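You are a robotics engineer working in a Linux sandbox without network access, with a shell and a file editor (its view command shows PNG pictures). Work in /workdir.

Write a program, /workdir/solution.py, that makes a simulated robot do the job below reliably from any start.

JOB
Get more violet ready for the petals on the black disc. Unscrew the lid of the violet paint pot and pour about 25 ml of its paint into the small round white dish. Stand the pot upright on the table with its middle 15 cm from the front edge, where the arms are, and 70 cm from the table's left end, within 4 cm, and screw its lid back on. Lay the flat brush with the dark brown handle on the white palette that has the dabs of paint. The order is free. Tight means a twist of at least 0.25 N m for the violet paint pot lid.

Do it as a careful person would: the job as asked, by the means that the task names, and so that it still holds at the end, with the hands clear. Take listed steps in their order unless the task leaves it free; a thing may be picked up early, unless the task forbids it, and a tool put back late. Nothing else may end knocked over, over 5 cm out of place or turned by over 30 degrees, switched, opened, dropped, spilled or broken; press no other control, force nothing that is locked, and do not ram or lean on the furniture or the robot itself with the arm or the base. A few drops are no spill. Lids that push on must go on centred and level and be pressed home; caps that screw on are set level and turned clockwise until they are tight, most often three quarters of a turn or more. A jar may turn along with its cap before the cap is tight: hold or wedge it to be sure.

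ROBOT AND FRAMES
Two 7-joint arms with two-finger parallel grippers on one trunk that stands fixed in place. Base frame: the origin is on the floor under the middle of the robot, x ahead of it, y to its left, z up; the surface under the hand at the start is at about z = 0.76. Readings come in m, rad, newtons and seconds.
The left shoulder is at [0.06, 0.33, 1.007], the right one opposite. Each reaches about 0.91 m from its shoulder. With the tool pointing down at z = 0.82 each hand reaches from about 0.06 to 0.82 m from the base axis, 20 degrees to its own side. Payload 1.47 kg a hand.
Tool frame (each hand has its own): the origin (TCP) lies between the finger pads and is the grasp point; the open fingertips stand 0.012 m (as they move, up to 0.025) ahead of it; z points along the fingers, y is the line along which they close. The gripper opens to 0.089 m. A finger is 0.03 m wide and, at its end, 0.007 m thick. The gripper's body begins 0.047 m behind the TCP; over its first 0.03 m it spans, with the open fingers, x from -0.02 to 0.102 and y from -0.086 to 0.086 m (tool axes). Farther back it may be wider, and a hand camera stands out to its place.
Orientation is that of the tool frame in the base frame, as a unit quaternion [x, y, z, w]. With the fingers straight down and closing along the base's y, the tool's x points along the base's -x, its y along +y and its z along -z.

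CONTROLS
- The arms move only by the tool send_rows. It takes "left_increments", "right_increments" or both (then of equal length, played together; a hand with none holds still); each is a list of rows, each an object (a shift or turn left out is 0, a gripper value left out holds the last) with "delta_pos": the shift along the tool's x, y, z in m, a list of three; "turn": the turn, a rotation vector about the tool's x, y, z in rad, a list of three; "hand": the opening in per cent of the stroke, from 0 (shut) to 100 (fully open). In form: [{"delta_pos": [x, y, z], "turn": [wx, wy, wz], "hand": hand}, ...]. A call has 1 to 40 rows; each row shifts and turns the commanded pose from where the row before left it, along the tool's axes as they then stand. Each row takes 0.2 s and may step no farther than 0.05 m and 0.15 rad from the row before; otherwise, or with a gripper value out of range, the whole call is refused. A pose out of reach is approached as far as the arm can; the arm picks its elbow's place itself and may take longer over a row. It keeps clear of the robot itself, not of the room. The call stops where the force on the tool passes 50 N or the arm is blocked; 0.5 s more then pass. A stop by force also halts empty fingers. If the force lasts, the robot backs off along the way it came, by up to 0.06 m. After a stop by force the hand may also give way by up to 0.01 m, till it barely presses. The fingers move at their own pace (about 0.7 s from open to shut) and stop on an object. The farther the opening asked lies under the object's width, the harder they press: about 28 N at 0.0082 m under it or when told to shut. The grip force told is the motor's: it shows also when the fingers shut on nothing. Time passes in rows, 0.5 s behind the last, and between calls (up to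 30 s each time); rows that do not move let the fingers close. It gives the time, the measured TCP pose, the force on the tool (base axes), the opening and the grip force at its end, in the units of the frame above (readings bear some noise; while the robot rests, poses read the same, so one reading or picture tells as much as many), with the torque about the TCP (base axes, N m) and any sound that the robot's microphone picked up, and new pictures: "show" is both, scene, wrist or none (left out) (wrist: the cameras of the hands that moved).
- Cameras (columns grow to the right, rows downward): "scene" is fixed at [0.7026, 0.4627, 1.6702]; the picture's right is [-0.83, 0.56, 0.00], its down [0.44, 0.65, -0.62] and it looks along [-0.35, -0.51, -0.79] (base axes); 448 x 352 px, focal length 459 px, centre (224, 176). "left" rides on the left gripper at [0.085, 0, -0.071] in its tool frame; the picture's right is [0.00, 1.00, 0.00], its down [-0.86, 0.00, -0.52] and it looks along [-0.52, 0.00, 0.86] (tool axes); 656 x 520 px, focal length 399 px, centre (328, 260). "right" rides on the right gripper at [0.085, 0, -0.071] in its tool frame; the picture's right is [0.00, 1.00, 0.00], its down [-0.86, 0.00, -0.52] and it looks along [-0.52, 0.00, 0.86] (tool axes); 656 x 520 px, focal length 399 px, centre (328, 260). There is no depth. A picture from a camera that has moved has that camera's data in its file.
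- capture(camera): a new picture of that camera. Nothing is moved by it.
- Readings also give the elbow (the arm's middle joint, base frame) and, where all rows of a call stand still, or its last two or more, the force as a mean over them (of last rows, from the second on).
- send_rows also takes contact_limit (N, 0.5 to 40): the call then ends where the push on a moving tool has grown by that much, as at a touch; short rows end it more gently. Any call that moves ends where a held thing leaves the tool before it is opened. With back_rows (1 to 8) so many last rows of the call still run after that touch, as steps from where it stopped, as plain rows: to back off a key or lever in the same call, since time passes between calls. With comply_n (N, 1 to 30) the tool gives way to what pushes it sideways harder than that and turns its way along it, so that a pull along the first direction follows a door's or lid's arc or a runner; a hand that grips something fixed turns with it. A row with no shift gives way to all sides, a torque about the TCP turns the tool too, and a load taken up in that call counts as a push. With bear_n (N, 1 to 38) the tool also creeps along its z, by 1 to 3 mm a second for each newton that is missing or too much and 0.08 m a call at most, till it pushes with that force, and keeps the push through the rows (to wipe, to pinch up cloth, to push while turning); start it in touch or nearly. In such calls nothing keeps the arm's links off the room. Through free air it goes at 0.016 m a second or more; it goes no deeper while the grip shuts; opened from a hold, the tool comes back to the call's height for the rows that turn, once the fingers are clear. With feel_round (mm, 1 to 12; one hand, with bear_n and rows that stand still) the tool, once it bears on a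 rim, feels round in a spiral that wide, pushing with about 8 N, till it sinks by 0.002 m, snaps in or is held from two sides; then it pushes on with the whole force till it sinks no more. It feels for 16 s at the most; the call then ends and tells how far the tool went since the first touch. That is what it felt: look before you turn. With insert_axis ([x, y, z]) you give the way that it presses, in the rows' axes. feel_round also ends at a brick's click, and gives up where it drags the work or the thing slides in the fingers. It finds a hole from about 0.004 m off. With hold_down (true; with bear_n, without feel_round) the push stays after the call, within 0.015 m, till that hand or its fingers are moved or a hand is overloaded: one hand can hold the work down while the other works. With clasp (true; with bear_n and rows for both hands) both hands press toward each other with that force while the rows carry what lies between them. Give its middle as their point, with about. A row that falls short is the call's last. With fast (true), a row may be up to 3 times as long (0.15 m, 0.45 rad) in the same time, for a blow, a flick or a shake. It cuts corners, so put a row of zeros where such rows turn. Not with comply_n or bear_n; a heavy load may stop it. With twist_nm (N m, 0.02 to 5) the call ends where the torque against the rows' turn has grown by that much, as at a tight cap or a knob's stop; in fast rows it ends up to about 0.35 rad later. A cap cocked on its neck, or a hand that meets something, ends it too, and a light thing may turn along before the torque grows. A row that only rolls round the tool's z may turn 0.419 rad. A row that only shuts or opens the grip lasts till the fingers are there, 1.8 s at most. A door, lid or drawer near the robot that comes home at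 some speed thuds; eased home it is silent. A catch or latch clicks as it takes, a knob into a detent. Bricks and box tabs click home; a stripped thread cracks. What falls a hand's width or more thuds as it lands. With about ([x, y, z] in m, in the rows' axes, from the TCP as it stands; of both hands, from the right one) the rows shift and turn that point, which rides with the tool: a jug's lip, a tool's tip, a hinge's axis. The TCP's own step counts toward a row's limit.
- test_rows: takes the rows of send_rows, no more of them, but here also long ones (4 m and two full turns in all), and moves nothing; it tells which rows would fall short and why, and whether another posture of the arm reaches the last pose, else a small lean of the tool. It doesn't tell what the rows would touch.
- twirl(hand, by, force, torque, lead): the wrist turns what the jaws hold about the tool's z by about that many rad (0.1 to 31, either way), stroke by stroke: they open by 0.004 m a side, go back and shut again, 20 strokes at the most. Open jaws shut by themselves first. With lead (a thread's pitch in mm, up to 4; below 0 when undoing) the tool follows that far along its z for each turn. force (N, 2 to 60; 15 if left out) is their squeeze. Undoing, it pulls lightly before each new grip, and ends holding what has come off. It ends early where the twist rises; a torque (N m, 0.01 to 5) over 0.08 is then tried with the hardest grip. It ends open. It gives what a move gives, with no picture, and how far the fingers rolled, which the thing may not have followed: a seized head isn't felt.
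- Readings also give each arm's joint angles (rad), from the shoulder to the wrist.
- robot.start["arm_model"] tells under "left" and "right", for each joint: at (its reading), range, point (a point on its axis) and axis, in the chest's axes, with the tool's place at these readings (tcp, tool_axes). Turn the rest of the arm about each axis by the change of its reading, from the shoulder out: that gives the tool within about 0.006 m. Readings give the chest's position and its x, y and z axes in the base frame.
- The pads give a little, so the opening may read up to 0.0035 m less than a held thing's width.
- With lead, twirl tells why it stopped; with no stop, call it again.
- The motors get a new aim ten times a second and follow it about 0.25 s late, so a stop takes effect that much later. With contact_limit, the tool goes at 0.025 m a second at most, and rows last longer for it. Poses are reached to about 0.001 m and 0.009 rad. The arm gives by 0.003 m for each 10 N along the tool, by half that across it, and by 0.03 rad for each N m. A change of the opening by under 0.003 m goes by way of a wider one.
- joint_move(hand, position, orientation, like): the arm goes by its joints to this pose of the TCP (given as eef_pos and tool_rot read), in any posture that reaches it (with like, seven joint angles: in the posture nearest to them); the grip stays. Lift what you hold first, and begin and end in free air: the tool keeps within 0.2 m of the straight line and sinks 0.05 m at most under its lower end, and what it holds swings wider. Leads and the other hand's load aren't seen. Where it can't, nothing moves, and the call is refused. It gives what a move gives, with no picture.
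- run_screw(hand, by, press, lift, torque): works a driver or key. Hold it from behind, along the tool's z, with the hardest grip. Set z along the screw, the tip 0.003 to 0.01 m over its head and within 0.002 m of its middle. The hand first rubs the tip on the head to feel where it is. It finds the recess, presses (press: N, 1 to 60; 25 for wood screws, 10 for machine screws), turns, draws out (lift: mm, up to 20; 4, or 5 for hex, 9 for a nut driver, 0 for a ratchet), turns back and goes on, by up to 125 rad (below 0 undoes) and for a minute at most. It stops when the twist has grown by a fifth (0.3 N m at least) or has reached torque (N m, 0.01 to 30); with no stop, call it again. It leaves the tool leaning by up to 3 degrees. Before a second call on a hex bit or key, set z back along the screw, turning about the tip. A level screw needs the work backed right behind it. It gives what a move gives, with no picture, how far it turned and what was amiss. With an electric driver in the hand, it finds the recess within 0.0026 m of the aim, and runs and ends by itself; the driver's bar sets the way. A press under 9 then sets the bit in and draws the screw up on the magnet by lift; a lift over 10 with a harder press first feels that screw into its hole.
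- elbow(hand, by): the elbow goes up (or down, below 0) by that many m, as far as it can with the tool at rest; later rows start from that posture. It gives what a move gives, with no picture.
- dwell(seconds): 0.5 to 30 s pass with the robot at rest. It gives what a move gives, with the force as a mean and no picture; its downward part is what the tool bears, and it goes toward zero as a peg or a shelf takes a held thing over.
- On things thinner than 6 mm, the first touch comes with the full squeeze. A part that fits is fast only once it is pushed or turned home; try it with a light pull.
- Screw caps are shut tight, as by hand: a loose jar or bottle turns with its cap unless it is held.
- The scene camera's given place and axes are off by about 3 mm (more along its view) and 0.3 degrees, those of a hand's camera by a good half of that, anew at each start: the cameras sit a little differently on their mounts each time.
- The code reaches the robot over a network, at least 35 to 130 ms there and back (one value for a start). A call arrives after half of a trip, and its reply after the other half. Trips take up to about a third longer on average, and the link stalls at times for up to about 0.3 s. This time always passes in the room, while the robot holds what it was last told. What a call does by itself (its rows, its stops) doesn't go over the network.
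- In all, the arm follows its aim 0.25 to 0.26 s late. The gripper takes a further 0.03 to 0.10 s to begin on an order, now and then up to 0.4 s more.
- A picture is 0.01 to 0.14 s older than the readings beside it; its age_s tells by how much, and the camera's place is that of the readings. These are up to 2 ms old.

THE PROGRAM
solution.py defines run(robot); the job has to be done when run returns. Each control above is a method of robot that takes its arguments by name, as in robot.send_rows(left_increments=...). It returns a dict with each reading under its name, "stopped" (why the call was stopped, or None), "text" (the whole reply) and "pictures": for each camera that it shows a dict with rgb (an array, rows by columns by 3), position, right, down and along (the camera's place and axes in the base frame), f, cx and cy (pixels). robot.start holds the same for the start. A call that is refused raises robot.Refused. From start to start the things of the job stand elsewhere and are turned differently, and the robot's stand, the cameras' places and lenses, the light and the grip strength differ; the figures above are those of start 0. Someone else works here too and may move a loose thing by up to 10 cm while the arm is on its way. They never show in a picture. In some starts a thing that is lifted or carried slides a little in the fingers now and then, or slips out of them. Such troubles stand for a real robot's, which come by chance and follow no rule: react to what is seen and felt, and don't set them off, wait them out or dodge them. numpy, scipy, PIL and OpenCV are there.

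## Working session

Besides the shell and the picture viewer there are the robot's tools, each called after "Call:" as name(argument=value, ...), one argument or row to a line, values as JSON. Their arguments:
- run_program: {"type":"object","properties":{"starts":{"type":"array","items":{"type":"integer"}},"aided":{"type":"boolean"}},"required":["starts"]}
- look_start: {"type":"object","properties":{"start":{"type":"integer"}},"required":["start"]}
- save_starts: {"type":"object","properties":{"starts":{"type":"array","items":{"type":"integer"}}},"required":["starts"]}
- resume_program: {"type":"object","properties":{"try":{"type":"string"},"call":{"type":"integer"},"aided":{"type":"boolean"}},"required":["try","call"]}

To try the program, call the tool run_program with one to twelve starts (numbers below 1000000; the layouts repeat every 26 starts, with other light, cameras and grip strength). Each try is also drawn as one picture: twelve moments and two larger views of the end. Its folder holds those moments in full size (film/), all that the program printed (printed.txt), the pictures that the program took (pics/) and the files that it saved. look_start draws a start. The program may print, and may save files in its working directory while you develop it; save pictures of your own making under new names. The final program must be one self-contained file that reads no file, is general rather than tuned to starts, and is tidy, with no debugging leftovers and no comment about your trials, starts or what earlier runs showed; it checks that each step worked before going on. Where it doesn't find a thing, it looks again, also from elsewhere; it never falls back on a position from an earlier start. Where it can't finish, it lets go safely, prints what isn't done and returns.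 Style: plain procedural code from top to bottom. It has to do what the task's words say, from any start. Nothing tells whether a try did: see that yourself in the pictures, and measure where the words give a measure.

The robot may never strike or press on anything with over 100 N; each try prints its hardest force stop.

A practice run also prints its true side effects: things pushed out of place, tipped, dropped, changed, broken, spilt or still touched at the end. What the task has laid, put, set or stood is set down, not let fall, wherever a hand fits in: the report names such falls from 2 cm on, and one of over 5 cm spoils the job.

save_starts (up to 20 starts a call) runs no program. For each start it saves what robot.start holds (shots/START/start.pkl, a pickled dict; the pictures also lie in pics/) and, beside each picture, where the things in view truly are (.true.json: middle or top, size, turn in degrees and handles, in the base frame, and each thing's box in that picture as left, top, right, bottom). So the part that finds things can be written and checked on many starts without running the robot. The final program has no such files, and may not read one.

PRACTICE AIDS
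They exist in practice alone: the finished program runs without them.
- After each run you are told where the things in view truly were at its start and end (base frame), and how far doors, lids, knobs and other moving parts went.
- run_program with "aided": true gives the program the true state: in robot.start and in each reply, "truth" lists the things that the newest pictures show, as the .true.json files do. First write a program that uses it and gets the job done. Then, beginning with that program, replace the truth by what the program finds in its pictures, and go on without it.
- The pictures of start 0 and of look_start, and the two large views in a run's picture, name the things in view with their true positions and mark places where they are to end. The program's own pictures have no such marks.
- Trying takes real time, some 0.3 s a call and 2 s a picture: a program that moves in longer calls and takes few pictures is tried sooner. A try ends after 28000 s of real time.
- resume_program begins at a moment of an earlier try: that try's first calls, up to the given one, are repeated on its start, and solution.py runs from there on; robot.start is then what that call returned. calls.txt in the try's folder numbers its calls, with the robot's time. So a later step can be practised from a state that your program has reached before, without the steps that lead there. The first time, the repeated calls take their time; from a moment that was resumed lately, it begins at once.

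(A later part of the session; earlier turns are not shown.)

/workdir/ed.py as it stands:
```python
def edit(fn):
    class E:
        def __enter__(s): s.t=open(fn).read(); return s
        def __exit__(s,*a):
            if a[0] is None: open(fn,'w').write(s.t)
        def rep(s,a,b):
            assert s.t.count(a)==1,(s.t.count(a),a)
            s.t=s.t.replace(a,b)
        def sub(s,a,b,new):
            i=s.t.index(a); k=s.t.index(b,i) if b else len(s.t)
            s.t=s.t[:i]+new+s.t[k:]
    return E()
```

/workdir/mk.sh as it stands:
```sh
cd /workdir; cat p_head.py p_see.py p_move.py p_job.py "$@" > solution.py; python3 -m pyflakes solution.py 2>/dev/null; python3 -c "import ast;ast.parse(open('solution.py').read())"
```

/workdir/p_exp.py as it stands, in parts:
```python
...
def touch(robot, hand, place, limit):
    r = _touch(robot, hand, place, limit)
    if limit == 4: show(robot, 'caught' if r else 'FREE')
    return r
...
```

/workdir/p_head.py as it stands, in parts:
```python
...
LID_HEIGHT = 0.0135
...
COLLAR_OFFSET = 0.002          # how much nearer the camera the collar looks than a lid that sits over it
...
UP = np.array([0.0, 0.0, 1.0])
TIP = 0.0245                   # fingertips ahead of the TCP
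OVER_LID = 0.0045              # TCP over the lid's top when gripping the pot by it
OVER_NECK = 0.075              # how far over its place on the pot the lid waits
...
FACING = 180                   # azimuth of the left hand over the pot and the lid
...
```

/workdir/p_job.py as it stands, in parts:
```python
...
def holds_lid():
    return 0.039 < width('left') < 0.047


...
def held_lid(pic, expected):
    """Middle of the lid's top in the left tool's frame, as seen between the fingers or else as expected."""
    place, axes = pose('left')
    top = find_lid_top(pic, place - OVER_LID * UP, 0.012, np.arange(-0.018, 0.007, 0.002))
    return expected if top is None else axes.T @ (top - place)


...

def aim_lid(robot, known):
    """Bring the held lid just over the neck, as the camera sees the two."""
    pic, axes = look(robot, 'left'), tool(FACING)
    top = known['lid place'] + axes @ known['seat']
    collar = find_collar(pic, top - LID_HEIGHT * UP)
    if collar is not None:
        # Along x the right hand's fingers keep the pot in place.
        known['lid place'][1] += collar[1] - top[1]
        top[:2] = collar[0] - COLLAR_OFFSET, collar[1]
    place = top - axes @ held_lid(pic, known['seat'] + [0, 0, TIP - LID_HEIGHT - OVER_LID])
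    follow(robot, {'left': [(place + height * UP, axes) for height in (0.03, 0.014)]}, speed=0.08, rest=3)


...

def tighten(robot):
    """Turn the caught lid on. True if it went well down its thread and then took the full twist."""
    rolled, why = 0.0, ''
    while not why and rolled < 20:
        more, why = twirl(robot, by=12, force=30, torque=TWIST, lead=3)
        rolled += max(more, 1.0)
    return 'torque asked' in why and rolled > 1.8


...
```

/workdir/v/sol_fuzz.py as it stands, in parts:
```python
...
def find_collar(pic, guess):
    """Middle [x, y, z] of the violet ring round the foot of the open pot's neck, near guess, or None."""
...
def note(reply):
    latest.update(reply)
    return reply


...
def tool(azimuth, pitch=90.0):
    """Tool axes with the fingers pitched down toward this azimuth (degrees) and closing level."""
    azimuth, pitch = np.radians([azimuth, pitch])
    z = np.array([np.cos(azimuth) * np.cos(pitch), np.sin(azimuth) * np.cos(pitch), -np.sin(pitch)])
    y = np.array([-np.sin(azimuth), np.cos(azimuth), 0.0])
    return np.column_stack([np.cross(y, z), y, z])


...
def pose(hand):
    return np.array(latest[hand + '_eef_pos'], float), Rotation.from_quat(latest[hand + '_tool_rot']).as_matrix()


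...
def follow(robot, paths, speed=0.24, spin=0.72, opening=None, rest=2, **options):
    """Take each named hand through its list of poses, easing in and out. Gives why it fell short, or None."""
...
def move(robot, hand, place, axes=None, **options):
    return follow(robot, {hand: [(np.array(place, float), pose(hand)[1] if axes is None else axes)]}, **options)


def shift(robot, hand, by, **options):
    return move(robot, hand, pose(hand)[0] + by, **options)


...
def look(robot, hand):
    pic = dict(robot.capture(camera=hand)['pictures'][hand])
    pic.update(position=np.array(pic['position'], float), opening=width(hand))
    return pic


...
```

```bash
cd /workdir; cat > /tmp/e3.py <<'EOF'
from ed import edit
with edit('p_job.py') as e:
    s = open('p_job.py').read()
    a = s[s.index("def aim_lid(robot, known):"):s.index("def tighten(")]
    e.rep(a, '''def track_pot(known):
    """Let the lid's place follow the right hand, which gives way a little when pushed or pulled."""
    known['lid place'] += pose('right')[0] - known['holding'][0]
    known['holding'] = pose('right')[0], known['holding'][1]


def aim_lid(robot, known):
    """Bring the held lid just over the neck, as the camera sees the two."""
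    pic, axes = look(robot, 'left'), tool(FACING)
    top = known['lid place'] + axes @ known['seat']
    collar = find_collar(pic, top - LID_HEIGHT * UP)
    if collar is not None:
        # Along x the right hand's fingers keep the pot in place.
        known['lid place'][1] += collar[1] - top[1]
        top[:2] = collar[0] - COLLAR_OFFSET, collar[1]
    place = top - axes @ held_lid(pic, known['seat'] + [0, 0, TIP - LID_HEIGHT - OVER_LID])
    follow(robot, {'left': [(place + height * UP, axes) for height in (0.03, 0.014)]}, speed=0.08, rest=3)


def start_thread(robot, known):
    """Without letting go, press the lid home and turn it a little. True once a light pull finds it caught."""
    for feeling in (False, True, True):
        aim_lid(robot, known)
        if not holds_lid():
            return False
        if feeling:
            note(robot.send_rows(left_increments=[{}] * 3, bear_n=8, feel_round=6))
        rows = [{}] * 4 + [{'turn': [0.0, 0.0, 0.15]}] * 10 + [{}] * 2
        note(robot.send_rows(left_increments=rows, bear_n=6, twist_nm=0.25))
        shift(robot, 'left', 0.008 * UP, speed=0.03)
        caught = touch(robot, 'left', pose('left')[0] + 0.02 * UP, 4)
        track_pot(known)
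        if caught or not holds_lid():
            return holds_lid()
        move(robot, 'left', known['lid place'] + OVER_NECK * UP, tool(FACING), speed=0.1, rest=3)
    return False


''')
EOF
PYTHONPATH=. python3 /tmp/e3.py; sh mk.sh p_dev.py; cat lg.sh; cat v/fuzz.txt; pgrep -fa t_fuzz | head -3
```

```text
# short digest of each try in a run: sh lg.sh 010
for d in /workdir/runs/$1_start*; do echo "== $(basename $d) $(grep '^#' $d/log.txt | grep -o '\[[0-9]*|[0-9]*\]' | tail -1) ml $(grep 'paint_in_dish' $d/log.txt | sed 's/.*(\([0-9]*\..\).*/\1/' | tr '\n' ' ') feel $(grep 'since the first' $d/log.txt | sed 's/.*first touch: \(\[[^]]*\]\).*/\1/' | tr '\n' ' ') $(grep 'twirl ->' $d/log.txt | sed 's/twirl ->//; s/it has come.*/off)/; s/the twist at the wrist rose.*/tight)/' | tr -s ' ' | tr -d '\n') down $(grep 'touch<put_down' $d/log.txt | sed 's/.*L\[[^]]*, \([0-9.]*\)\].*/\1/' | tr '\n' ' ')"
grep -v '^#\|^  ' $d/log.txt; grep 'find_collar -> None' $d/log.txt
grep '!!' $d/log.txt | grep -v 'force on the tool changed by as much as was asked\|come off its thread\|rose to the torque asked\|since the first touch' | cut -c1-200 | head -${2:-5}; cat $d/printed.txt | tail -5; done
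1498
done
```

Call:
run_program(
  starts=[115,116,117,118,119,120,121,123,124,125,126,131],
)

```text
start 115: the program ran to its end; ended at 309 s after 114 calls; force stops 0; side effects: none; picture: runs/037_start115/film.png
truly, at the start (base frame, m): violet paint pot middle [0.42, 0.2, 0.795], turned -90.0 degrees; mixing dish middle [0.348, -0.247, 0.774], turned 99.0 degrees; craft table top [0.588, 0.0, 0.76], turned -90.0 degrees; brown flat brush middle [0.69, -0.042, 0.765], turned 121.0 degrees; paint palette middle [0.594, -0.197, 0.765], turned -89.0 degrees; violet paint pot lid middle [0.42, 0.2, 0.827], turned -90.0 degrees; turntable plate middle [0.6, 0.33, 0.801], turned to -0.0 degrees (shut 0.0, open 360.0); painting turntable middle [0.6, 0.33, 0.776], turned -90.0 degrees; half-painted disc middle [0.646, -0.019, 0.761], turned 12.0 degrees; paint rag middle [0.537, -0.416, 0.761], its own corners [[0.456, -0.349, 0.761], [0.475, -0.496, 0.763], [0.617, -0.482, 0.767], [0.604, -0.336, 0.762]], 100% lying open; brown flat brush bristles middle [0.645, 0.032, 0.766], turned to 0.2 degrees (shut 0.0, open 65.0); rinse jar middle [0.67, -0.365, 0.805], turned -90.0 degrees; yellow wide brush middle [0.56, 0.459, 0.765], turned 3.0 degrees; bouquet disc middle [0.69, 0.135, 0.761], turned -90.0 degrees
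truly, at the end (base frame, m): violet paint pot middle [0.337, 0.099, 0.795], turned -105.0 degrees; mixing dish middle [0.348, -0.247, 0.774], turned 99.0 degrees; craft table top [0.588, 0.0, 0.76], turned -90.0 degrees; brown flat brush middle [0.608, -0.211, 0.766], turned 0.0 degrees; paint palette middle [0.595, -0.197, 0.765], turned -89.0 degrees; rinse jar middle [0.67, -0.365, 0.805], turned -90.0 degrees; brown flat brush bristles middle [0.694, -0.211, 0.767], turned to 0.2 degrees (shut 0.0, open 65.0); paint rag middle [0.537, -0.416, 0.761], its own corners [[0.456, -0.349, 0.761], [0.475, -0.496, 0.763], [0.617, -0.482, 0.767], [0.604, -0.336, 0.762]], 100% lying open; half-painted disc middle [0.649, -0.018, 0.761], turned 12.0 degrees; blue round brush bristles middle [0.809, -0.204, 0.764], turned to 0.3 degrees (shut 0.0, open 65.0); violet paint pot lid middle [0.337, 0.099, 0.827], turned -73.0 degrees; blue round brush middle [0.805, -0.119, 0.764], turned -87.0 degrees; brush pot middle [0.83, -0.42, 0.807], turned -90.0 degrees
truly, parts that move: turntable plate turns from 0 (shut) to 360 (open) degrees: -0 at the start, -0 to -0 on the way, -0 at the end; brown flat brush bristles turns from 0 (shut) to 65 (open) degrees: 0.2 at the start, 0.2 to 0.2 on the way, 0.2 at the end; blue round brush bristles turns from 0 (shut) to 65 (open) degrees: 0.3 at the start, 0.3 to 0.3 on the way, 0.3 at the end

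start 116: the program ran to its end; ended at 320 s after 114 calls; force stops 0; side effects: none; picture: runs/037_start116/film.png
truly, at the start (base frame, m): violet paint pot middle [0.42, 0.15, 0.795], turned -90.0 degrees; mixing dish middle [0.565, 0.106, 0.774], turned -36.0 degrees; craft table top [0.588, -0.05, 0.76], turned -90.0 degrees; brown flat brush middle [0.69, -0.092, 0.765], turned 121.0 degrees; paint palette middle [0.594, -0.247, 0.765], turned -89.0 degrees; violet paint pot lid middle [0.42, 0.15, 0.827], turned -90.0 degrees; turntable plate middle [0.6, 0.28, 0.801], turned to -0.0 degrees (shut 0.0, open 360.0); painting turntable middle [0.6, 0.28, 0.776], turned -90.0 degrees
truly, at the end (base frame, m): violet paint pot middle [0.342, 0.049, 0.795], turned -105.0 degrees; mixing dish middle [0.565, 0.106, 0.774], turned -36.0 degrees; craft table top [0.588, -0.05, 0.76], turned -90.0 degrees; brown flat brush middle [0.592, -0.265, 0.766], turned 2.0 degrees; paint palette middle [0.594, -0.247, 0.765], turned -89.0 degrees; rinse jar middle [0.67, -0.415, 0.805], turned -90.0 degrees; brown flat brush bristles middle [0.678, -0.262, 0.767], turned to 0.2 degrees (shut 0.0, open 65.0); paint rag middle [0.537, -0.466, 0.761], its own corners [[0.456, -0.399, 0.761], [0.475, -0.546, 0.763], [0.617, -0.531, 0.767], [0.604, -0.386, 0.762]], 100% lying open; half-painted disc middle [0.646, -0.069, 0.761], turned 12.0 degrees; yellow wide brush middle [0.56, 0.409, 0.765], turned 3.0 degrees; old silver disc middle [0.54, 0.53, 0.761], turned -78.0 degrees; turntable plate middle [0.6, 0.28, 0.801], turned to -0.0 degrees (shut 0.0, open 360.0); blue round brush middle [0.805, -0.168, 0.764], turned -87.0 degrees; blue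 paint pot lid middle [0.891, -0.19, 0.827], turned -100.0 degrees; painting turntable middle [0.6, 0.28, 0.776], turned -90.0 degrees; black paint pot lid middle [0.915, -0.265, 0.827], turned -93.0 degrees
truly, parts that move: turntable plate turns from 0 (shut) to 360 (open) degrees: -0 at the start, -0 to -0 on the way, -0 at the end; brown flat brush bristles turns from 0 (shut) to 65 (open) degrees: 0.2 at the start, 0.2 to 0.2 on the way, 0.2 at the end; blue round brush bristles turns from 0 (shut) to 65 (open) degrees: 0.3 at the start, 0.3 to 0.3 on the way, 0.3 at the end; yellow wide brush bristles turns from 0 (shut) to 65 (open) degrees: 0.3 at the start, 0.3 to 0.3 on the way, 0.3 at the end; red liner brush bristles turns from 0 (shut) to 65 (open) degrees: 0.8 at the start, 0.8 to 0.8 on the way, 0.8 at the end

start 117: the program ran to its end; ended at 330 s after 114 calls; force stops 0; side effects: none; picture: runs/037_start117/film.png
truly, at the start (base frame, m): violet paint pot middle [0.42, 0.2, 0.795], turned -90.0 degrees; mixing dish middle [0.276, -0.164, 0.774], turned -120.0 degrees; craft table top [0.588, 0.0, 0.76], turned -90.0 degrees; brown flat brush middle [0.69, -0.042, 0.765], turned 121.0 degrees; paint palette middle [0.594, -0.197, 0.765], turned -89.0 degrees; violet paint pot lid middle [0.42, 0.2, 0.827], turned -90.0 degrees; half-painted disc middle [0.646, -0.019, 0.761], turned 12.0 degrees; brown flat brush bristles middle [0.645, 0.032, 0.766], turned to 0.2 degrees (shut 0.0, open 65.0); rinse jar middle [0.67, -0.365, 0.805], turned -90.0 degrees; paint rag middle [0.537, -0.416, 0.761], its own corners [[0.456, -0.349, 0.761], [0.475, -0.496, 0.763], [0.617, -0.482, 0.767], [0.604, -0.336, 0.762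]], 100% lying open; turntable plate middle [0.6, 0.33, 0.801], turned to -0.0 degrees (shut 0.0, open 360.0)
truly, at the end (base frame, m): violet paint pot middle [0.341, 0.098, 0.795], turned -88.0 degrees; mixing dish middle [0.276, -0.164, 0.774], turned -120.0 degrees; craft table top [0.588, 0.0, 0.76], turned -90.0 degrees; brown flat brush middle [0.593, -0.209, 0.766], turned 0.0 degrees; paint palette middle [0.594, -0.197, 0.765], turned -89.0 degrees; rinse jar middle [0.67, -0.365, 0.805], turned -90.0 degrees; brown flat brush bristles middle [0.679, -0.209, 0.767], turned to 0.2 degrees (shut 0.0, open 65.0); paint rag middle [0.537, -0.416, 0.761], its own corners [[0.456, -0.349, 0.761], [0.475, -0.496, 0.763], [0.617, -0.482, 0.767], [0.604, -0.336, 0.762]], 100% lying open; half-painted disc middle [0.647, -0.019, 0.761], turned 12.0 degrees; yellow wide brush middle [0.56, 0.459, 0.765], turned 3.0 degrees; turntable plate middle [0.6, 0.33, 0.801], turned to -0.0 degrees (shut 0.0, open 360.0); violet paint pot lid middle [0.341, 0.098, 0.827], turned -7.0 degrees; old silver disc middle [0.54, 0.58, 0.761], turned -78.0 degrees; blue round brush middle [0.805, -0.119, 0.764], turned -87.0 degrees; painting turntable middle [0.6, 0.33, 0.776], turned -90.0 degrees; blue paint pot lid middle [0.891, -0.14, 0.827], turned -100.0 degrees
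truly, parts that move: brown flat brush bristles turns from 0 (shut) to 65 (open) degrees: 0.2 at the start, 0.2 to 0.2 on the way, 0.2 at the end; turntable plate turns from 0 (shut) to 360 (open) degrees: -0 at the start, -0 to -0 on the way, -0 at the end; blue round brush bristles turns from 0 (shut) to 65 (open) degrees: 0.3 at the start, 0.3 to 0.3 on the way, 0.3 at the end; yellow wide brush bristles turns from 0 (shut) to 65 (open) degrees: 0.3 at the start, 0.3 to 0.3 on the way, 0.3 at the end

start 118: the program ran to its end; ended at 317 s after 114 calls; force stops 0; side effects: none; picture: runs/037_start118/film.png
truly, at the start (base frame, m): violet paint pot middle [0.47, 0.15, 0.795], turned -90.0 degrees; mixing dish middle [0.439, -0.145, 0.774], turned 133.0 degrees; craft table top [0.638, -0.05, 0.76], turned -90.0 degrees; brown flat brush middle [0.74, -0.092, 0.765], turned 121.0 degrees; paint palette middle [0.644, -0.247, 0.765], turned -89.0 degrees; violet paint pot lid middle [0.47, 0.15, 0.827], turned -90.0 degrees; turntable plate middle [0.65, 0.28, 0.801], turned to -0.0 degrees (shut 0.0, open 360.0)
truly, at the end (base frame, m): violet paint pot middle [0.385, 0.046, 0.795], turned -99.0 degrees; mixing dish middle [0.439, -0.145, 0.774], turned 133.0 degrees; craft table top [0.638, -0.05, 0.76], turned -90.0 degrees; brown flat brush middle [0.641, -0.269, 0.766], turned 2.0 degrees; paint palette middle [0.644, -0.247, 0.765], turned -89.0 degrees; rinse jar middle [0.72, -0.415, 0.805], turned -90.0 degrees; brown flat brush bristles middle [0.727, -0.265, 0.767], turned to 0.2 degrees (shut 0.0, open 65.0); paint rag middle [0.587, -0.466, 0.761], its own corners [[0.506, -0.399, 0.761], [0.525, -0.546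, 0.763], [0.667, -0.532, 0.767], [0.654, -0.386, 0.762]], 100% lying open; half-painted disc middle [0.698, -0.068, 0.761], turned 12.0 degrees; blue round brush middle [0.855, -0.169, 0.764], turned -87.0 degrees; brush pot middle [0.88, -0.47, 0.807], turned -90.0 degrees
truly, parts that move: turntable plate turns from 0 (shut) to 360 (open) degrees: -0 at the start, -0 to -0 on the way, -0 at the end; brown flat brush bristles turns from 0 (shut) to 65 (open) degrees: 0.2 at the start, 0.2 to 0.2 on the way, 0.2 at the end; blue round brush bristles turns from 0 (shut) to 65 (open) degrees: 0.3 at the start, 0.3 to 0.3 on the way, 0.3 at the end; yellow wide brush bristles turns from 0 (shut) to 65 (open) degrees: 0.3 at the start, 0.3 to 0.3 on the way, 0.3 at the end

start 119: the program ran to its end; ended at 312 s after 114 calls; force stops 0; side effects: none; picture: runs/037_start119/film.png
truly, at the start (base frame, m): violet paint pot middle [0.42, 0.15, 0.795], turned -90.0 degrees; mixing dish middle [0.299, -0.076, 0.774], turned 105.0 degrees; craft table top [0.588, -0.05, 0.76], turned -90.0 degrees; brown flat brush middle [0.69, -0.092, 0.765], turned 121.0 degrees; paint palette middle [0.594, -0.247, 0.765], turned -89.0 degrees; violet paint pot lid middle [0.42, 0.15, 0.827], turned -90.0 degrees; turntable plate middle [0.6, 0.28, 0.801], turned to -0.0 degrees (shut 0.0, open 360.0); painting turntable middle [0.6, 0.28, 0.776], turned -90.0 degrees
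truly, at the end (base frame, m): violet paint pot middle [0.341, 0.049, 0.795], turned -97.0 degrees; mixing dish middle [0.299, -0.076, 0.774], turned 105.0 degrees; craft table top [0.588, -0.05, 0.76], turned -90.0 degrees; brown flat brush middle [0.589, -0.259, 0.766], turned 0.0 degrees; paint palette middle [0.594, -0.247, 0.765], turned -89.0 degrees; rinse jar middle [0.67, -0.415, 0.805], turned -90.0 degrees; brown flat brush bristles middle [0.675, -0.259, 0.767], turned to 0.2 degrees (shut 0.0, open 65.0); paint rag middle [0.537, -0.466, 0.761], its own corners [[0.456, -0.399, 0.761], [0.475, -0.546, 0.763], [0.617, -0.531, 0.767], [0.604, -0.386, 0.762]], 100% lying open; half-painted disc middle [0.648, -0.068, 0.761], turned 12.0 degrees; yellow wide brush middle [0.56, 0.409, 0.765], turned 3.0 degrees; old silver disc middle [0.54, 0.53, 0.761], turned -78.0 degrees; turntable plate middle [0.6, 0.28, 0.801], turned to -0.0 degrees (shut 0.0, open 360.0); blue round brush middle [0.805, -0.168, 0.764], turned -87.0 degrees; blue paint pot lid middle [0.891, -0.19, 0.827], turned -100.0 degrees; painting turntable middle [0.6, 0.28, 0.776], turned -90.0 degrees; brush pot middle [0.83, -0.47, 0.807], turned -90.0 degrees
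truly, parts that move: turntable plate turns from 0 (shut) to 360 (open) degrees: -0 at the start, -0 to -0 on the way, -0 at the end; brown flat brush bristles turns from 0 (shut) to 65 (open) degrees: 0.2 at the start, 0.2 to 0.2 on the way, 0.2 at the end; blue round brush bristles turns from 0 (shut) to 65 (open) degrees: 0.3 at the start, 0.3 to 0.3 on the way, 0.3 at the end; yellow wide brush bristles turns from 0 (shut) to 65 (open) degrees: 0.3 at the start, 0.3 to 0.3 on the way, 0.3 at the end

start 120: the program ran to its end; ended at 389 s after 152 calls; force stops 0; side effects: none; picture: runs/037_start120/film.png
truly, at the start (base frame, m): violet paint pot middle [0.42, 0.15, 0.795], turned -90.0 degrees; mixing dish middle [0.364, -0.279, 0.774], turned -177.0 degrees; craft table top [0.588, -0.05, 0.76], turned -90.0 degrees; brown flat brush middle [0.69, -0.092, 0.765], turned 121.0 degrees; paint palette middle [0.594, -0.247, 0.765], turned -89.0 degrees; violet paint pot lid middle [0.42, 0.15, 0.827], turned -90.0 degrees; turntable plate middle [0.6, 0.28, 0.801], turned to -0.0 degrees (shut 0.0, open 360.0); painting turntable middle [0.6, 0.28, 0.776], turned -90.0 degrees; brown flat brush bristles middle [0.645, -0.018, 0.766], turned to 0.2 degrees (shut 0.0, open 65.0); bouquet disc middle [0.69, 0.085, 0.761], turned -90.0 degrees; half-painted disc middle [0.646, -0.069, 0.761], turned 12.0 degrees
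truly, at the end (base frame, m): violet paint pot middle [0.342, 0.052, 0.795], turned -84.0 degrees; mixing dish middle [0.364, -0.279, 0.774], turned -177.0 degrees; craft table top [0.588, -0.05, 0.76], turned -90.0 degrees; brown flat brush middle [0.608, -0.267, 0.766], turned 0.0 degrees; paint palette middle [0.594, -0.247, 0.765], turned -89.0 degrees; rinse jar middle [0.67, -0.415, 0.805], turned -90.0 degrees; brown flat brush bristles middle [0.694, -0.267, 0.767], turned to 0.2 degrees (shut 0.0, open 65.0); paint rag middle [0.537, -0.466, 0.761], its own corners [[0.456, -0.399, 0.761], [0.475, -0.546, 0.763], [0.617, -0.532, 0.767], [0.604, -0.386, 0.762]], 100% lying open; half-painted disc middle [0.647, -0.068, 0.761], turned 12.0 degrees; yellow wide brush middle [0.56, 0.409, 0.765], turned 3.0 degrees; old silver disc middle [0.54, 0.53, 0.761], turned -78.0 degrees; turntable plate middle [0.6, 0.28, 0.801], turned to 0.0 degrees (shut 0.0, open 360.0); blue round brush middle [0.805, -0.169, 0.764], turned -87.0 degrees; blue paint pot lid middle [0.891, -0.19, 0.827], turned -100.0 degrees; black paint pot lid middle [0.915, -0.265, 0.827], turned -93.0 degrees; brush pot middle [0.83, -0.47, 0.807], turned -90.0 degrees
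truly, parts that move: turntable plate turns from 0 (shut) to 360 (open) degrees: -0 at the start, -0 to -0 on the way, 0 at the end; brown flat brush bristles turns from 0 (shut) to 65 (open) degrees: 0.2 at the start, 0.2 to 0.2 on the way, 0.2 at the end; blue round brush bristles turns from 0 (shut) to 65 (open) degrees: 0.3 at the start, 0.3 to 0.3 on the way, 0.3 at the end; yellow wide brush bristles turns from 0 (shut) to 65 (open) degrees: 0.3 at the start, 0.3 to 0.3 on the way, 0.3 at the end

start 121: the program ran to its end; ended at 316 s after 114 calls; force stops 0; side effects: none; picture: runs/037_start121/film.png
truly, at the start (base frame, m): violet paint pot middle [0.42, 0.2, 0.795], turned -90.0 degrees; mixing dish middle [0.456, 0.025, 0.774], turned 92.0 degrees; craft table top [0.588, 0.0, 0.76], turned -90.0 degrees; brown flat brush middle [0.69, -0.042, 0.765], turned 121.0 degrees; paint palette middle [0.594, -0.197, 0.765], turned -89.0 degrees; violet paint pot lid middle [0.42, 0.2, 0.827], turned -90.0 degrees; turntable plate middle [0.6, 0.33, 0.801], turned to -0.0 degrees (shut 0.0, open 360.0); painting turntable middle [0.6, 0.33, 0.776], turned -90.0 degrees; yellow wide brush middle [0.56, 0.459, 0.765], turned 3.0 degrees; bouquet disc middle [0.69, 0.135, 0.761], turned -90.0 degrees; brown flat brush bristles middle [0.645, 0.032, 0.766], turned to 0.2 degrees (shut 0.0, open 65.0)
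truly, at the end (base frame, m): violet paint pot middle [0.342, 0.101, 0.795], turned -102.0 degrees; mixing dish middle [0.456, 0.025, 0.774], turned 92.0 degrees; craft table top [0.588, 0.0, 0.76], turned -90.0 degrees; brown flat brush middle [0.593, -0.217, 0.766], turned 0.0 degrees; paint palette middle [0.594, -0.197, 0.765], turned -89.0 degrees; rinse jar middle [0.67, -0.365, 0.805], turned -90.0 degrees; brown flat brush bristles middle [0.679, -0.217, 0.767], turned to 0.2 degrees (shut 0.0, open 65.0); paint rag middle [0.537, -0.416, 0.761], its own corners [[0.456, -0.349, 0.761], [0.475, -0.496, 0.763], [0.617, -0.481, 0.767], [0.604, -0.336, 0.762]], 100% lying open; half-painted disc middle [0.648, -0.018, 0.761], turned 12.0 degrees; yellow wide brush middle [0.56, 0.459, 0.765], turned 3.0 degrees; turntable plate middle [0.6, 0.33, 0.801], turned to -0.0 degrees (shut 0.0, open 360.0); blue round brush bristles middle [0.809, -0.204, 0.764], turned to 0.3 degrees (shut 0.0, open 65.0); violet paint pot lid middle [0.342, 0.101, 0.827], turned -52.0 degrees; old silver disc middle [0.54, 0.58, 0.761], turned -78.0 degrees; blue round brush middle [0.805, -0.118, 0.764], turned -87.0 degrees; painting turntable middle [0.6, 0.33, 0.776], turned -90.0 degrees
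truly, parts that move: turntable plate turns from 0 (shut) to 360 (open) degrees: -0 at the start, -0 to -0 on the way, -0 at the end; brown flat brush bristles turns from 0 (shut) to 65 (open) degrees: 0.2 at the start, 0.2 to 0.2 on the way, 0.2 at the end; blue round brush bristles turns from 0 (shut) to 65 (open) degrees: 0.3 at the start, 0.3 to 0.3 on the way, 0.3 at the end

start 123: the program ran to its end; ended at 350 s after 121 calls; force stops 0; side effects: none; picture: runs/037_start123/film.png
truly, at the start (base frame, m): violet paint pot middle [0.42, 0.15, 0.795], turned -90.0 degrees; mixing dish middle [0.334, -0.218, 0.774], turned -169.0 degrees; craft table top [0.588, -0.05, 0.76], turned -90.0 degrees; brown flat brush middle [0.69, -0.092, 0.765], turned 121.0 degrees; paint palette middle [0.594, -0.247, 0.765], turned -89.0 degrees; violet paint pot lid middle [0.42, 0.15, 0.827], turned -90.0 degrees; turntable plate middle [0.6, 0.28, 0.801], turned to -0.0 degrees (shut 0.0, open 360.0); painting turntable middle [0.6, 0.28, 0.776], turned -90.0 degrees; half-painted disc middle [0.646, -0.069, 0.761], turned 12.0 degrees; brown flat brush bristles middle [0.645, -0.018, 0.766], turned to 0.2 degrees (shut 0.0, open 65.0); yellow wide brush middle [0.56, 0.409, 0.765], turned 3.0 degrees; bouquet disc middle [0.69, 0.085, 0.761], turned -90.0 degrees; paint rag middle [0.537, -0.466, 0.761], its own corners [[0.456, -0.399, 0.761], [0.475, -0.546, 0.763], [0.617, -0.532, 0.767], [0.604, -0.386, 0.762]], 100% lying open; rinse jar middle [0.67, -0.415, 0.805], turned -90.0 degrees; yellow wide brush bristles middle [0.653, 0.414, 0.766], turned to 0.3 degrees (shut 0.0, open 65.0)
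truly, at the end (base frame, m): violet paint pot middle [0.34, 0.049, 0.795], turned -85.0 degrees; mixing dish middle [0.334, -0.218, 0.774], turned -169.0 degrees; craft table top [0.588, -0.05, 0.76], turned -90.0 degrees; brown flat brush middle [0.591, -0.258, 0.766], turned 0.0 degrees; paint palette middle [0.594, -0.247, 0.765], turned -89.0 degrees; rinse jar middle [0.67, -0.415, 0.805], turned -90.0 degrees; brown flat brush bristles middle [0.677, -0.258, 0.767], turned to 0.2 degrees (shut 0.0, open 65.0); paint rag middle [0.537, -0.466, 0.761], its own corners [[0.456, -0.399, 0.761], [0.475, -0.546, 0.763], [0.617, -0.532, 0.767], [0.604, -0.386, 0.762]], 100% lying open; half-painted disc middle [0.648, -0.068, 0.761], turned 12.0 degrees; yellow wide brush middle [0.56, 0.409, 0.765], turned 3.0 degrees; old silver disc middle [0.54, 0.53, 0.761], turned -78.0 degrees; turntable plate middle [0.6, 0.28, 0.801], turned to -0.0 degrees (shut 0.0, open 360.0); blue round brush middle [0.805, -0.169, 0.764], turned -87.0 degrees; blue paint pot lid middle [0.891, -0.19, 0.827], turned -100.0 degrees; painting turntable middle [0.6, 0.28, 0.776], turned -90.0 degrees; brush pot middle [0.83, -0.47, 0.807], turned -90.0 degrees
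truly, parts that move: turntable plate turns from 0 (shut) to 360 (open) degrees: -0 at the start, -0 to -0 on the way, -0 at the end; brown flat brush bristles turns from 0 (shut) to 65 (open) degrees: 0.2 at the start, 0.2 to 0.2 on the way, 0.2 at the end; yellow wide brush bristles turns from 0 (shut) to 65 (open) degrees: 0.3 at the start, 0.3 to 0.3 on the way, 0.3 at the end; blue round brush bristles turns from 0 (shut) to 65 (open) degrees: 0.3 at the start, 0.3 to 0.3 on the way, 0.3 at the end

start 124: the program ran to its end; ended at 335 s after 121 calls; force stops 0; side effects: none; picture: runs/037_start124/film.png
truly, at the start (base frame, m): violet paint pot middle [0.42, 0.2, 0.795], turned -90.0 degrees; mixing dish middle [0.236, 0.079, 0.774], turned -25.0 degrees; craft table top [0.588, 0.0, 0.76], turned -90.0 degrees; brown flat brush middle [0.69, -0.042, 0.765], turned 121.0 degrees; paint palette middle [0.594, -0.197, 0.765], turned -89.0 degrees; violet paint pot lid middle [0.42, 0.2, 0.827], turned -90.0 degrees; turntable plate middle [0.6, 0.33, 0.801], turned to -0.0 degrees (shut 0.0, open 360.0); painting turntable middle [0.6, 0.33, 0.776], turned -90.0 degrees; yellow wide brush middle [0.56, 0.459, 0.765], turned 3.0 degrees; half-painted disc middle [0.646, -0.019, 0.761], turned 12.0 degrees; bouquet disc middle [0.69, 0.135, 0.761], turned -90.0 degrees; brown flat brush bristles middle [0.645, 0.032, 0.766], turned to 0.2 degrees (shut 0.0, open 65.0)
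truly, at the end (base frame, m): violet paint pot middle [0.341, 0.099, 0.795], turned -97.0 degrees; mixing dish middle [0.236, 0.079, 0.774], turned -25.0 degrees; craft table top [0.588, 0.0, 0.76], turned -90.0 degrees; brown flat brush middle [0.586, -0.21, 0.766], turned 0.0 degrees; paint palette middle [0.594, -0.197, 0.765], turned -89.0 degrees; rinse jar middle [0.67, -0.365, 0.805], turned -90.0 degrees; brown flat brush bristles middle [0.672, -0.211, 0.767], turned to 0.2 degrees (shut 0.0, open 65.0); paint rag middle [0.537, -0.416, 0.761], its own corners [[0.456, -0.349, 0.761], [0.475, -0.496, 0.763], [0.617, -0.482, 0.767], [0.604, -0.336, 0.762]], 100% lying open; yellow wide brush middle [0.56, 0.459, 0.765], turned 3.0 degrees; turntable plate middle [0.6, 0.33, 0.801], turned to -0.0 degrees (shut 0.0, open 360.0); half-painted disc middle [0.648, -0.018, 0.761], turned 12.0 degrees; blue round brush bristles middle [0.809, -0.204, 0.764], turned to 0.3 degrees (shut 0.0, open 65.0); violet paint pot lid middle [0.341, 0.099, 0.827], turned -47.0 degrees; blue round brush middle [0.805, -0.119, 0.764], turned -87.0 degrees; old silver disc middle [0.54, 0.58, 0.761], turned -78.0 degrees; painting turntable middle [0.6, 0.33, 0.776], turned -90.0 degrees
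truly, parts that move: turntable plate turns from 0 (shut) to 360 (open) degrees: -0 at the start, -0 to -0 on the way, -0 at the end; brown flat brush bristles turns from 0 (shut) to 65 (open) degrees: 0.2 at the start, 0.2 to 0.2 on the way, 0.2 at the end; lamp head turns from -20 (shut) to 50 (open) degrees: 14 at the start, 14 to 14 on the way, 14 at the end; blue round brush bristles turns from 0 (shut) to 65 (open) degrees: 0.3 at the start, 0.3 to 0.3 on the way, 0.3 at the end

start 125: the program ran to its end; ended at 314 s after 115 calls; force stops 0; side effects: none; picture: runs/037_start125/film.png
truly, at the start (base frame, m): violet paint pot middle [0.42, 0.2, 0.795], turned -90.0 degrees; mixing dish middle [0.464, 0.098, 0.774], turned -105.0 degrees; craft table top [0.588, 0.0, 0.76], turned -90.0 degrees; brown flat brush middle [0.69, -0.042, 0.765], turned 121.0 degrees; paint palette middle [0.594, -0.197, 0.765], turned -89.0 degrees; violet paint pot lid middle [0.42, 0.2, 0.827], turned -90.0 degrees; turntable plate middle [0.6, 0.33, 0.801], turned to -0.0 degrees (shut 0.0, open 360.0); half-painted disc middle [0.646, -0.019, 0.761], turned 12.0 degrees; brown flat brush bristles middle [0.645, 0.032, 0.766], turned to 0.2 degrees (shut 0.0, open 65.0); painting turntable middle [0.6, 0.33, 0.776], turned -90.0 degrees; yellow wide brush middle [0.56, 0.459, 0.765], turned 3.0 degrees; bouquet disc middle [0.69, 0.135, 0.761], turned -90.0 degrees; rinse jar middle [0.67, -0.365, 0.805], turned -90.0 degrees; paint rag middle [0.537, -0.416, 0.761], its own corners [[0.456, -0.349, 0.761], [0.475, -0.496, 0.763], [0.617, -0.481, 0.767], [0.604, -0.336, 0.762]], 100% lying open; blue round brush middle [0.805, -0.118,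 0.764], turned -87.0 degrees
truly, at the end (base frame, m): violet paint pot middle [0.338, 0.099, 0.795], turned -99.0 degrees; mixing dish middle [0.464, 0.098, 0.774], turned -105.0 degrees; craft table top [0.588, 0.0, 0.76], turned -90.0 degrees; brown flat brush middle [0.593, -0.209, 0.766], turned 0.0 degrees; paint palette middle [0.594, -0.197, 0.765], turned -89.0 degrees; rinse jar middle [0.67, -0.365, 0.805], turned -90.0 degrees; brown flat brush bristles middle [0.679, -0.209, 0.767], turned to 0.2 degrees (shut 0.0, open 65.0); paint rag middle [0.537, -0.416, 0.761], its own corners [[0.456, -0.349, 0.761], [0.475, -0.496, 0.763], [0.617, -0.481, 0.767], [0.604, -0.336, 0.762]], 100% lying open; half-painted disc middle [0.648, -0.018, 0.761], turned 12.0 degrees; yellow wide brush middle [0.56, 0.459, 0.765], turned 3.0 degrees; turntable plate middle [0.6, 0.33, 0.801], turned to -0.0 degrees (shut 0.0, open 360.0); blue round brush bristles middle [0.809, -0.204, 0.764], turned to 0.3 degrees (shut 0.0, open 65.0); violet paint pot lid middle [0.338, 0.099, 0.827], turned -3.0 degrees; blue round brush middle [0.805, -0.118, 0.764], turned -87.0 degrees; old silver disc middle [0.54, 0.58, 0.761], turned -78.0 degrees; blue paint pot lid middle [0.891, -0.14, 0.827], turned -100.0 degrees
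truly, parts that move: turntable plate turns from 0 (shut) to 360 (open) degrees: -0 at the start, -0 to -0 on the way, -0 at the end; brown flat brush bristles turns from 0 (shut) to 65 (open) degrees: 0.2 at the start, 0.2 to 0.2 on the way, 0.2 at the end; blue round brush bristles turns from 0 (shut) to 65 (open) degrees: 0.3 at the start, 0.3 to 0.3 on the way, 0.3 at the end

start 126: the program ran to its end; ended at 320 s after 122 calls; force stops 0; side effects: none; picture: runs/037_start126/film.png
truly, at the start (base frame, m): violet paint pot middle [0.42, 0.15, 0.795], turned -90.0 degrees; mixing dish middle [0.349, -0.076, 0.774], turned 31.0 degrees; craft table top [0.588, -0.05, 0.76], turned -90.0 degrees; brown flat brush middle [0.69, -0.092, 0.765], turned 121.0 degrees; paint palette middle [0.594, -0.247, 0.765], turned -89.0 degrees; violet paint pot lid middle [0.42, 0.15, 0.827], turned -90.0 degrees; turntable plate middle [0.6, 0.28, 0.801], turned to -0.0 degrees (shut 0.0, open 360.0); painting turntable middle [0.6, 0.28, 0.776], turned -90.0 degrees; half-painted disc middle [0.646, -0.069, 0.761], turned 12.0 degrees; brown flat brush bristles middle [0.645, -0.018, 0.766], turned to 0.2 degrees (shut 0.0, open 65.0)
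truly, at the end (base frame, m): violet paint pot middle [0.338, 0.05, 0.795], turned -103.0 degrees; mixing dish middle [0.349, -0.076, 0.774], turned 31.0 degrees; craft table top [0.588, -0.05, 0.76], turned -90.0 degrees; brown flat brush middle [0.583, -0.268, 0.766], turned 0.0 degrees; paint palette middle [0.594, -0.247, 0.765], turned -89.0 degrees; brown flat brush bristles middle [0.669, -0.268, 0.767], turned to 0.2 degrees (shut 0.0, open 65.0); rinse jar middle [0.67, -0.415, 0.805], turned -90.0 degrees; paint rag middle [0.537, -0.466, 0.761], its own corners [[0.456, -0.399, 0.761], [0.475, -0.546, 0.763], [0.617, -0.532, 0.767], [0.604, -0.386, 0.762]], 100% lying open; half-painted disc middle [0.648, -0.068, 0.761], turned 12.0 degrees; yellow wide brush middle [0.56, 0.409, 0.765], turned 3.0 degrees; old silver disc middle [0.54, 0.53, 0.761], turned -78.0 degrees; turntable plate middle [0.6, 0.28, 0.801], turned to -0.0 degrees (shut 0.0, open 360.0); blue round brush middle [0.805, -0.169, 0.764], turned -87.0 degrees; blue paint pot lid middle [0.891, -0.19, 0.827], turned -100.0 degrees; painting turntable middle [0.6, 0.28, 0.776], turned -90.0 degrees; black paint pot lid middle [0.915, -0.265, 0.827], turned -93.0 degrees
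truly, parts that move: turntable plate turns from 0 (shut) to 360 (open) degrees: -0 at the start, -0 to -0 on the way, -0 at the end; brown flat brush bristles turns from 0 (shut) to 65 (open) degrees: 0.2 at the start, 0.2 to 0.2 on the way, 0.2 at the end; blue round brush bristles turns from 0 (shut) to 65 (open) degrees: 0.3 at the start, 0.3 to 0.3 on the way, 0.3 at the end; yellow wide brush bristles turns from 0 (shut) to 65 (open) degrees: 0.3 at the start, 0.3 to 0.3 on the way, 0.3 at the end

start 131: the program ran to its end; ended at 320 s after 114 calls; force stops 0; side effects: none; picture: runs/037_start131/film.png
truly, at the start (base frame, m): violet paint pot middle [0.42, 0.2, 0.795], turned -90.0 degrees; mixing dish middle [0.366, -0.1, 0.774], turned -100.0 degrees; craft table top [0.588, 0.0, 0.76], turned -90.0 degrees; brown flat brush middle [0.69, -0.042, 0.765], turned 121.0 degrees; paint palette middle [0.594, -0.197, 0.765], turned -89.0 degrees; violet paint pot lid middle [0.42, 0.2, 0.827], turned -90.0 degrees; turntable plate middle [0.6, 0.33, 0.801], turned to -0.0 degrees (shut 0.0, open 360.0); half-painted disc middle [0.646, -0.019, 0.761], turned 12.0 degrees; brown flat brush bristles middle [0.645, 0.032, 0.766], turned to 0.2 degrees (shut 0.0, open 65.0); painting turntable middle [0.6, 0.33, 0.776], turned -90.0 degrees; yellow wide brush middle [0.56, 0.459, 0.765], turned 3.0 degrees; rinse jar middle [0.67, -0.365, 0.805], turned -90.0 degrees; bouquet disc middle [0.69, 0.135, 0.761], turned -90.0 degrees; paint rag middle [0.537, -0.416, 0.761], its own corners [[0.456, -0.349, 0.761], [0.475, -0.496, 0.763], [0.617, -0.482, 0.767], [0.604, -0.336, 0.762]], 100% lying open; blue round brush middle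 [0.805, -0.119, 0.764], turned -87.0 degrees; blue round brush bristles middle [0.809, -0.204, 0.764], turned to 0.3 degrees (shut 0.0, open 65.0)
truly, at the end (base frame, m): violet paint pot middle [0.341, 0.099, 0.795], turned -102.0 degrees; mixing dish middle [0.366, -0.1, 0.774], turned -100.0 degrees; craft table top [0.588, 0.0, 0.76], turned -90.0 degrees; brown flat brush middle [0.592, -0.216, 0.766], turned 0.0 degrees; paint palette middle [0.594, -0.197, 0.765], turned -89.0 degrees; rinse jar middle [0.67, -0.365, 0.805], turned -90.0 degrees; brown flat brush bristles middle [0.678, -0.216, 0.767], turned to 0.2 degrees (shut 0.0, open 65.0); paint rag middle [0.537, -0.416, 0.761], its own corners [[0.456, -0.349, 0.761], [0.475, -0.496, 0.763], [0.617, -0.482, 0.767], [0.604, -0.336, 0.762]], 100% lying open; half-painted disc middle [0.647, -0.019, 0.761], turned 12.0 degrees; yellow wide brush middle [0.56, 0.459, 0.765], turned 3.0 degrees; turntable plate middle [0.6, 0.33, 0.801], turned to -0.0 degrees (shut 0.0, open 360.0); blue round brush bristles middle [0.809, -0.204, 0.764], turned to 0.3 degrees (shut 0.0, open 65.0); violet paint pot lid middle [0.341, 0.099, 0.827], turned -57.0 degrees; blue round brush middle [0.805, -0.119, 0.764], turned -87.0 degrees; old silver disc middle [0.54, 0.58, 0.761], turned -78.0 degrees; blue paint pot lid middle [0.891, -0.14, 0.827], turned -100.0 degrees
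truly, parts that move: turntable plate turns from 0 (shut) to 360 (open) degrees: -0 at the start, -0 to -0 on the way, -0 at the end; brown flat brush bristles turns from 0 (shut) to 65 (open) degrees: 0.2 at the start, 0.2 to 0.2 on the way, 0.2 at the end; blue round brush bristles turns from 0 (shut) to 65 (open) degrees: 0.3 at the start, 0.3 to 0.3 on the way, 0.3 at the end
```

```bash
cd /workdir; sh lg.sh 037; for d in runs/037_start*; do echo $d; grep "touch<start_thread" $d/log.txt | cut -c1-150; done
```

```text
== 037_start115 [309|1182] ml 11.6 19.2 24.3  feel   (5.6030 off) (3.5780 tight) down 0.7839 0.8396 
== 037_start116 [320|1074] ml 12.7 20.5 24.1  feel   (5.4280 off) (3.1420 tight) down 0.7838 0.8386 
== 037_start117 [330|1134] ml 11.8 20.9 24.4  feel   (6.3010 off) (2.9670 tight) down 0.7839 0.8392 
== 037_start118 [317|1085] ml 14.4 19.7 25.6  feel   (5.4280 off) (2.9670 tight) down 0.7839 0.8392 
== 037_start119 [312|1173] ml 14.3 19.3 25.2  feel   (5.4280 off) (4.0320 tight) down 0.7838 0.8398 
== 037_start120 [389|1264] ml 12.6 19.1 24.7  feel   (5.4280 off) (1.8150 tight) down 0.784 0.844 
Not done (stand pot): the pot is not to be seen upright
== 037_start121 [316|1071] ml 13.6 20.8 25.4  feel   (5.6030 off) (3.1420 tight) down 0.7839 0.8397 
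== 037_start123 [350|1226] ml 10.3 15.0 24.1  feel [0.0025, -0.0027, 0.0009]   (6.3010 off) (3.1240 tight) down 0.7842 0.8415 
== 037_start124 [335|1153] ml 12.5 21.4 24.8  feel [0.0017, -0.0011, -0.0054]   (5.5850 off) (2.9670 tight) down 0.7838 0.8372 
== 037_start125 [314|1148] ml 13.1 19.6 24.9  feel   (6.4750 off) (2.9670 tight) down 0.7839 0.8407 
== 037_start126 [320|1124] ml 13.0 20.9 24.8  feel   (5.4280 off) (3.1420 tight) down 0.784 0.8395 
#38 [89|152] hand_over<attempt L[0.4222, 0.1487, 0.9658] az-180 q4 2.27 q7 0.47 w0.0 F0 !! stopped in row 10 (left hand): the held thing left the tool; the commanded pose is now the measured one
== 037_start131 [319|1159] ml 13.7 19.6 24.7  feel   (5.5330 off) (3.1420 tight) down 0.7838 0.838 
runs/037_start115
#96 [248|1071] touch<start_thread L[0.4193, 0.2008, 0.9739] az94 q4 2.32 q7 -1.06 w0.0432 F2 !! stopped in row 3 (left hand): the force on the tool ch
runs/037_start116
#96 [259|970] touch<start_thread L[0.4272, 0.1485, 0.9791] az94 q4 2.22 q7 -1.00 w0.0436 F1 !! stopped in row 4 (left hand): the force on the tool cha
runs/037_start117
#96 [270|1036] touch<start_thread L[0.4195, 0.1991, 0.9735] az94 q4 2.32 q7 -1.23 w0.0436 F3 !! stopped in row 4 (left hand): the force on the tool ch
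runs/037_start118
#96 [256|990] touch<start_thread L[0.4723, 0.1484, 0.9773] az94 q4 2.09 q7 -1.07 w0.0436 F3 !! stopped in row 4 (left hand): the force on the tool cha
runs/037_start119
#96 [248|1063] touch<start_thread L[0.4232, 0.1493, 0.9789] az94 q4 2.23 q7 -0.99 w0.0431 F3 !! stopped in row 4 (left hand): the force on the tool ch
runs/037_start120
#96 [254|1028] touch<start_thread L[0.4284, 0.1468, 0.9795] az94 q4 2.21 q7 -1.03 w0.0432 F2 !! stopped in row 3 (left hand): the force on the tool ch
runs/037_start121
#96 [256|966] touch<start_thread L[0.4251, 0.1978, 0.9788] az94 q4 2.29 q7 -1.06 w0.0432 F2 !! stopped in row 4 (left hand): the force on the tool cha
runs/037_start123
#96 [257|1056] touch<start_thread L[0.4249, 0.144, 0.9909] az94 q4 2.20 q7 -0.99 w0.0432 F1
#103 [290|1141] touch<start_thread L[0.4256, 0.1434, 0.9737] az94 q4 2.23 q7 -0.99 w0.0432 F3 !! stopped in row 4 (left hand): the force on the tool c
runs/037_start124
#96 [254|999] touch<start_thread L[0.4274, 0.2029, 1.0066] az94 q4 2.23 q7 -1.14 w0.0432 F1
#103 [276|1050] touch<start_thread L[0.4252, 0.2006, 0.9792] az93 q4 2.29 q7 -1.15 w0.0432 F1 !! stopped in row 4 (left hand): the force on the tool c
runs/037_start125
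#97 [255|1038] touch<start_thread L[0.4245, 0.2022, 0.9779] az94 q4 2.30 q7 -1.27 w0.0427 F2 !! stopped in row 4 (left hand): the force on the tool ch
runs/037_start126
#104 [260|1017] touch<start_thread L[0.4242, 0.1531, 0.9773] az94 q4 2.24 q7 -1.01 w0.044 F2 !! stopped in row 3 (left hand): the force on the tool ch
runs/037_start131
#96 [258|1044] touch<start_thread L[0.4225, 0.2007, 0.9791] az94 q4 2.31 q7 -1.12 w0.0432 F2 !! stopped in row 3 (left hand): the force on the tool ch
```

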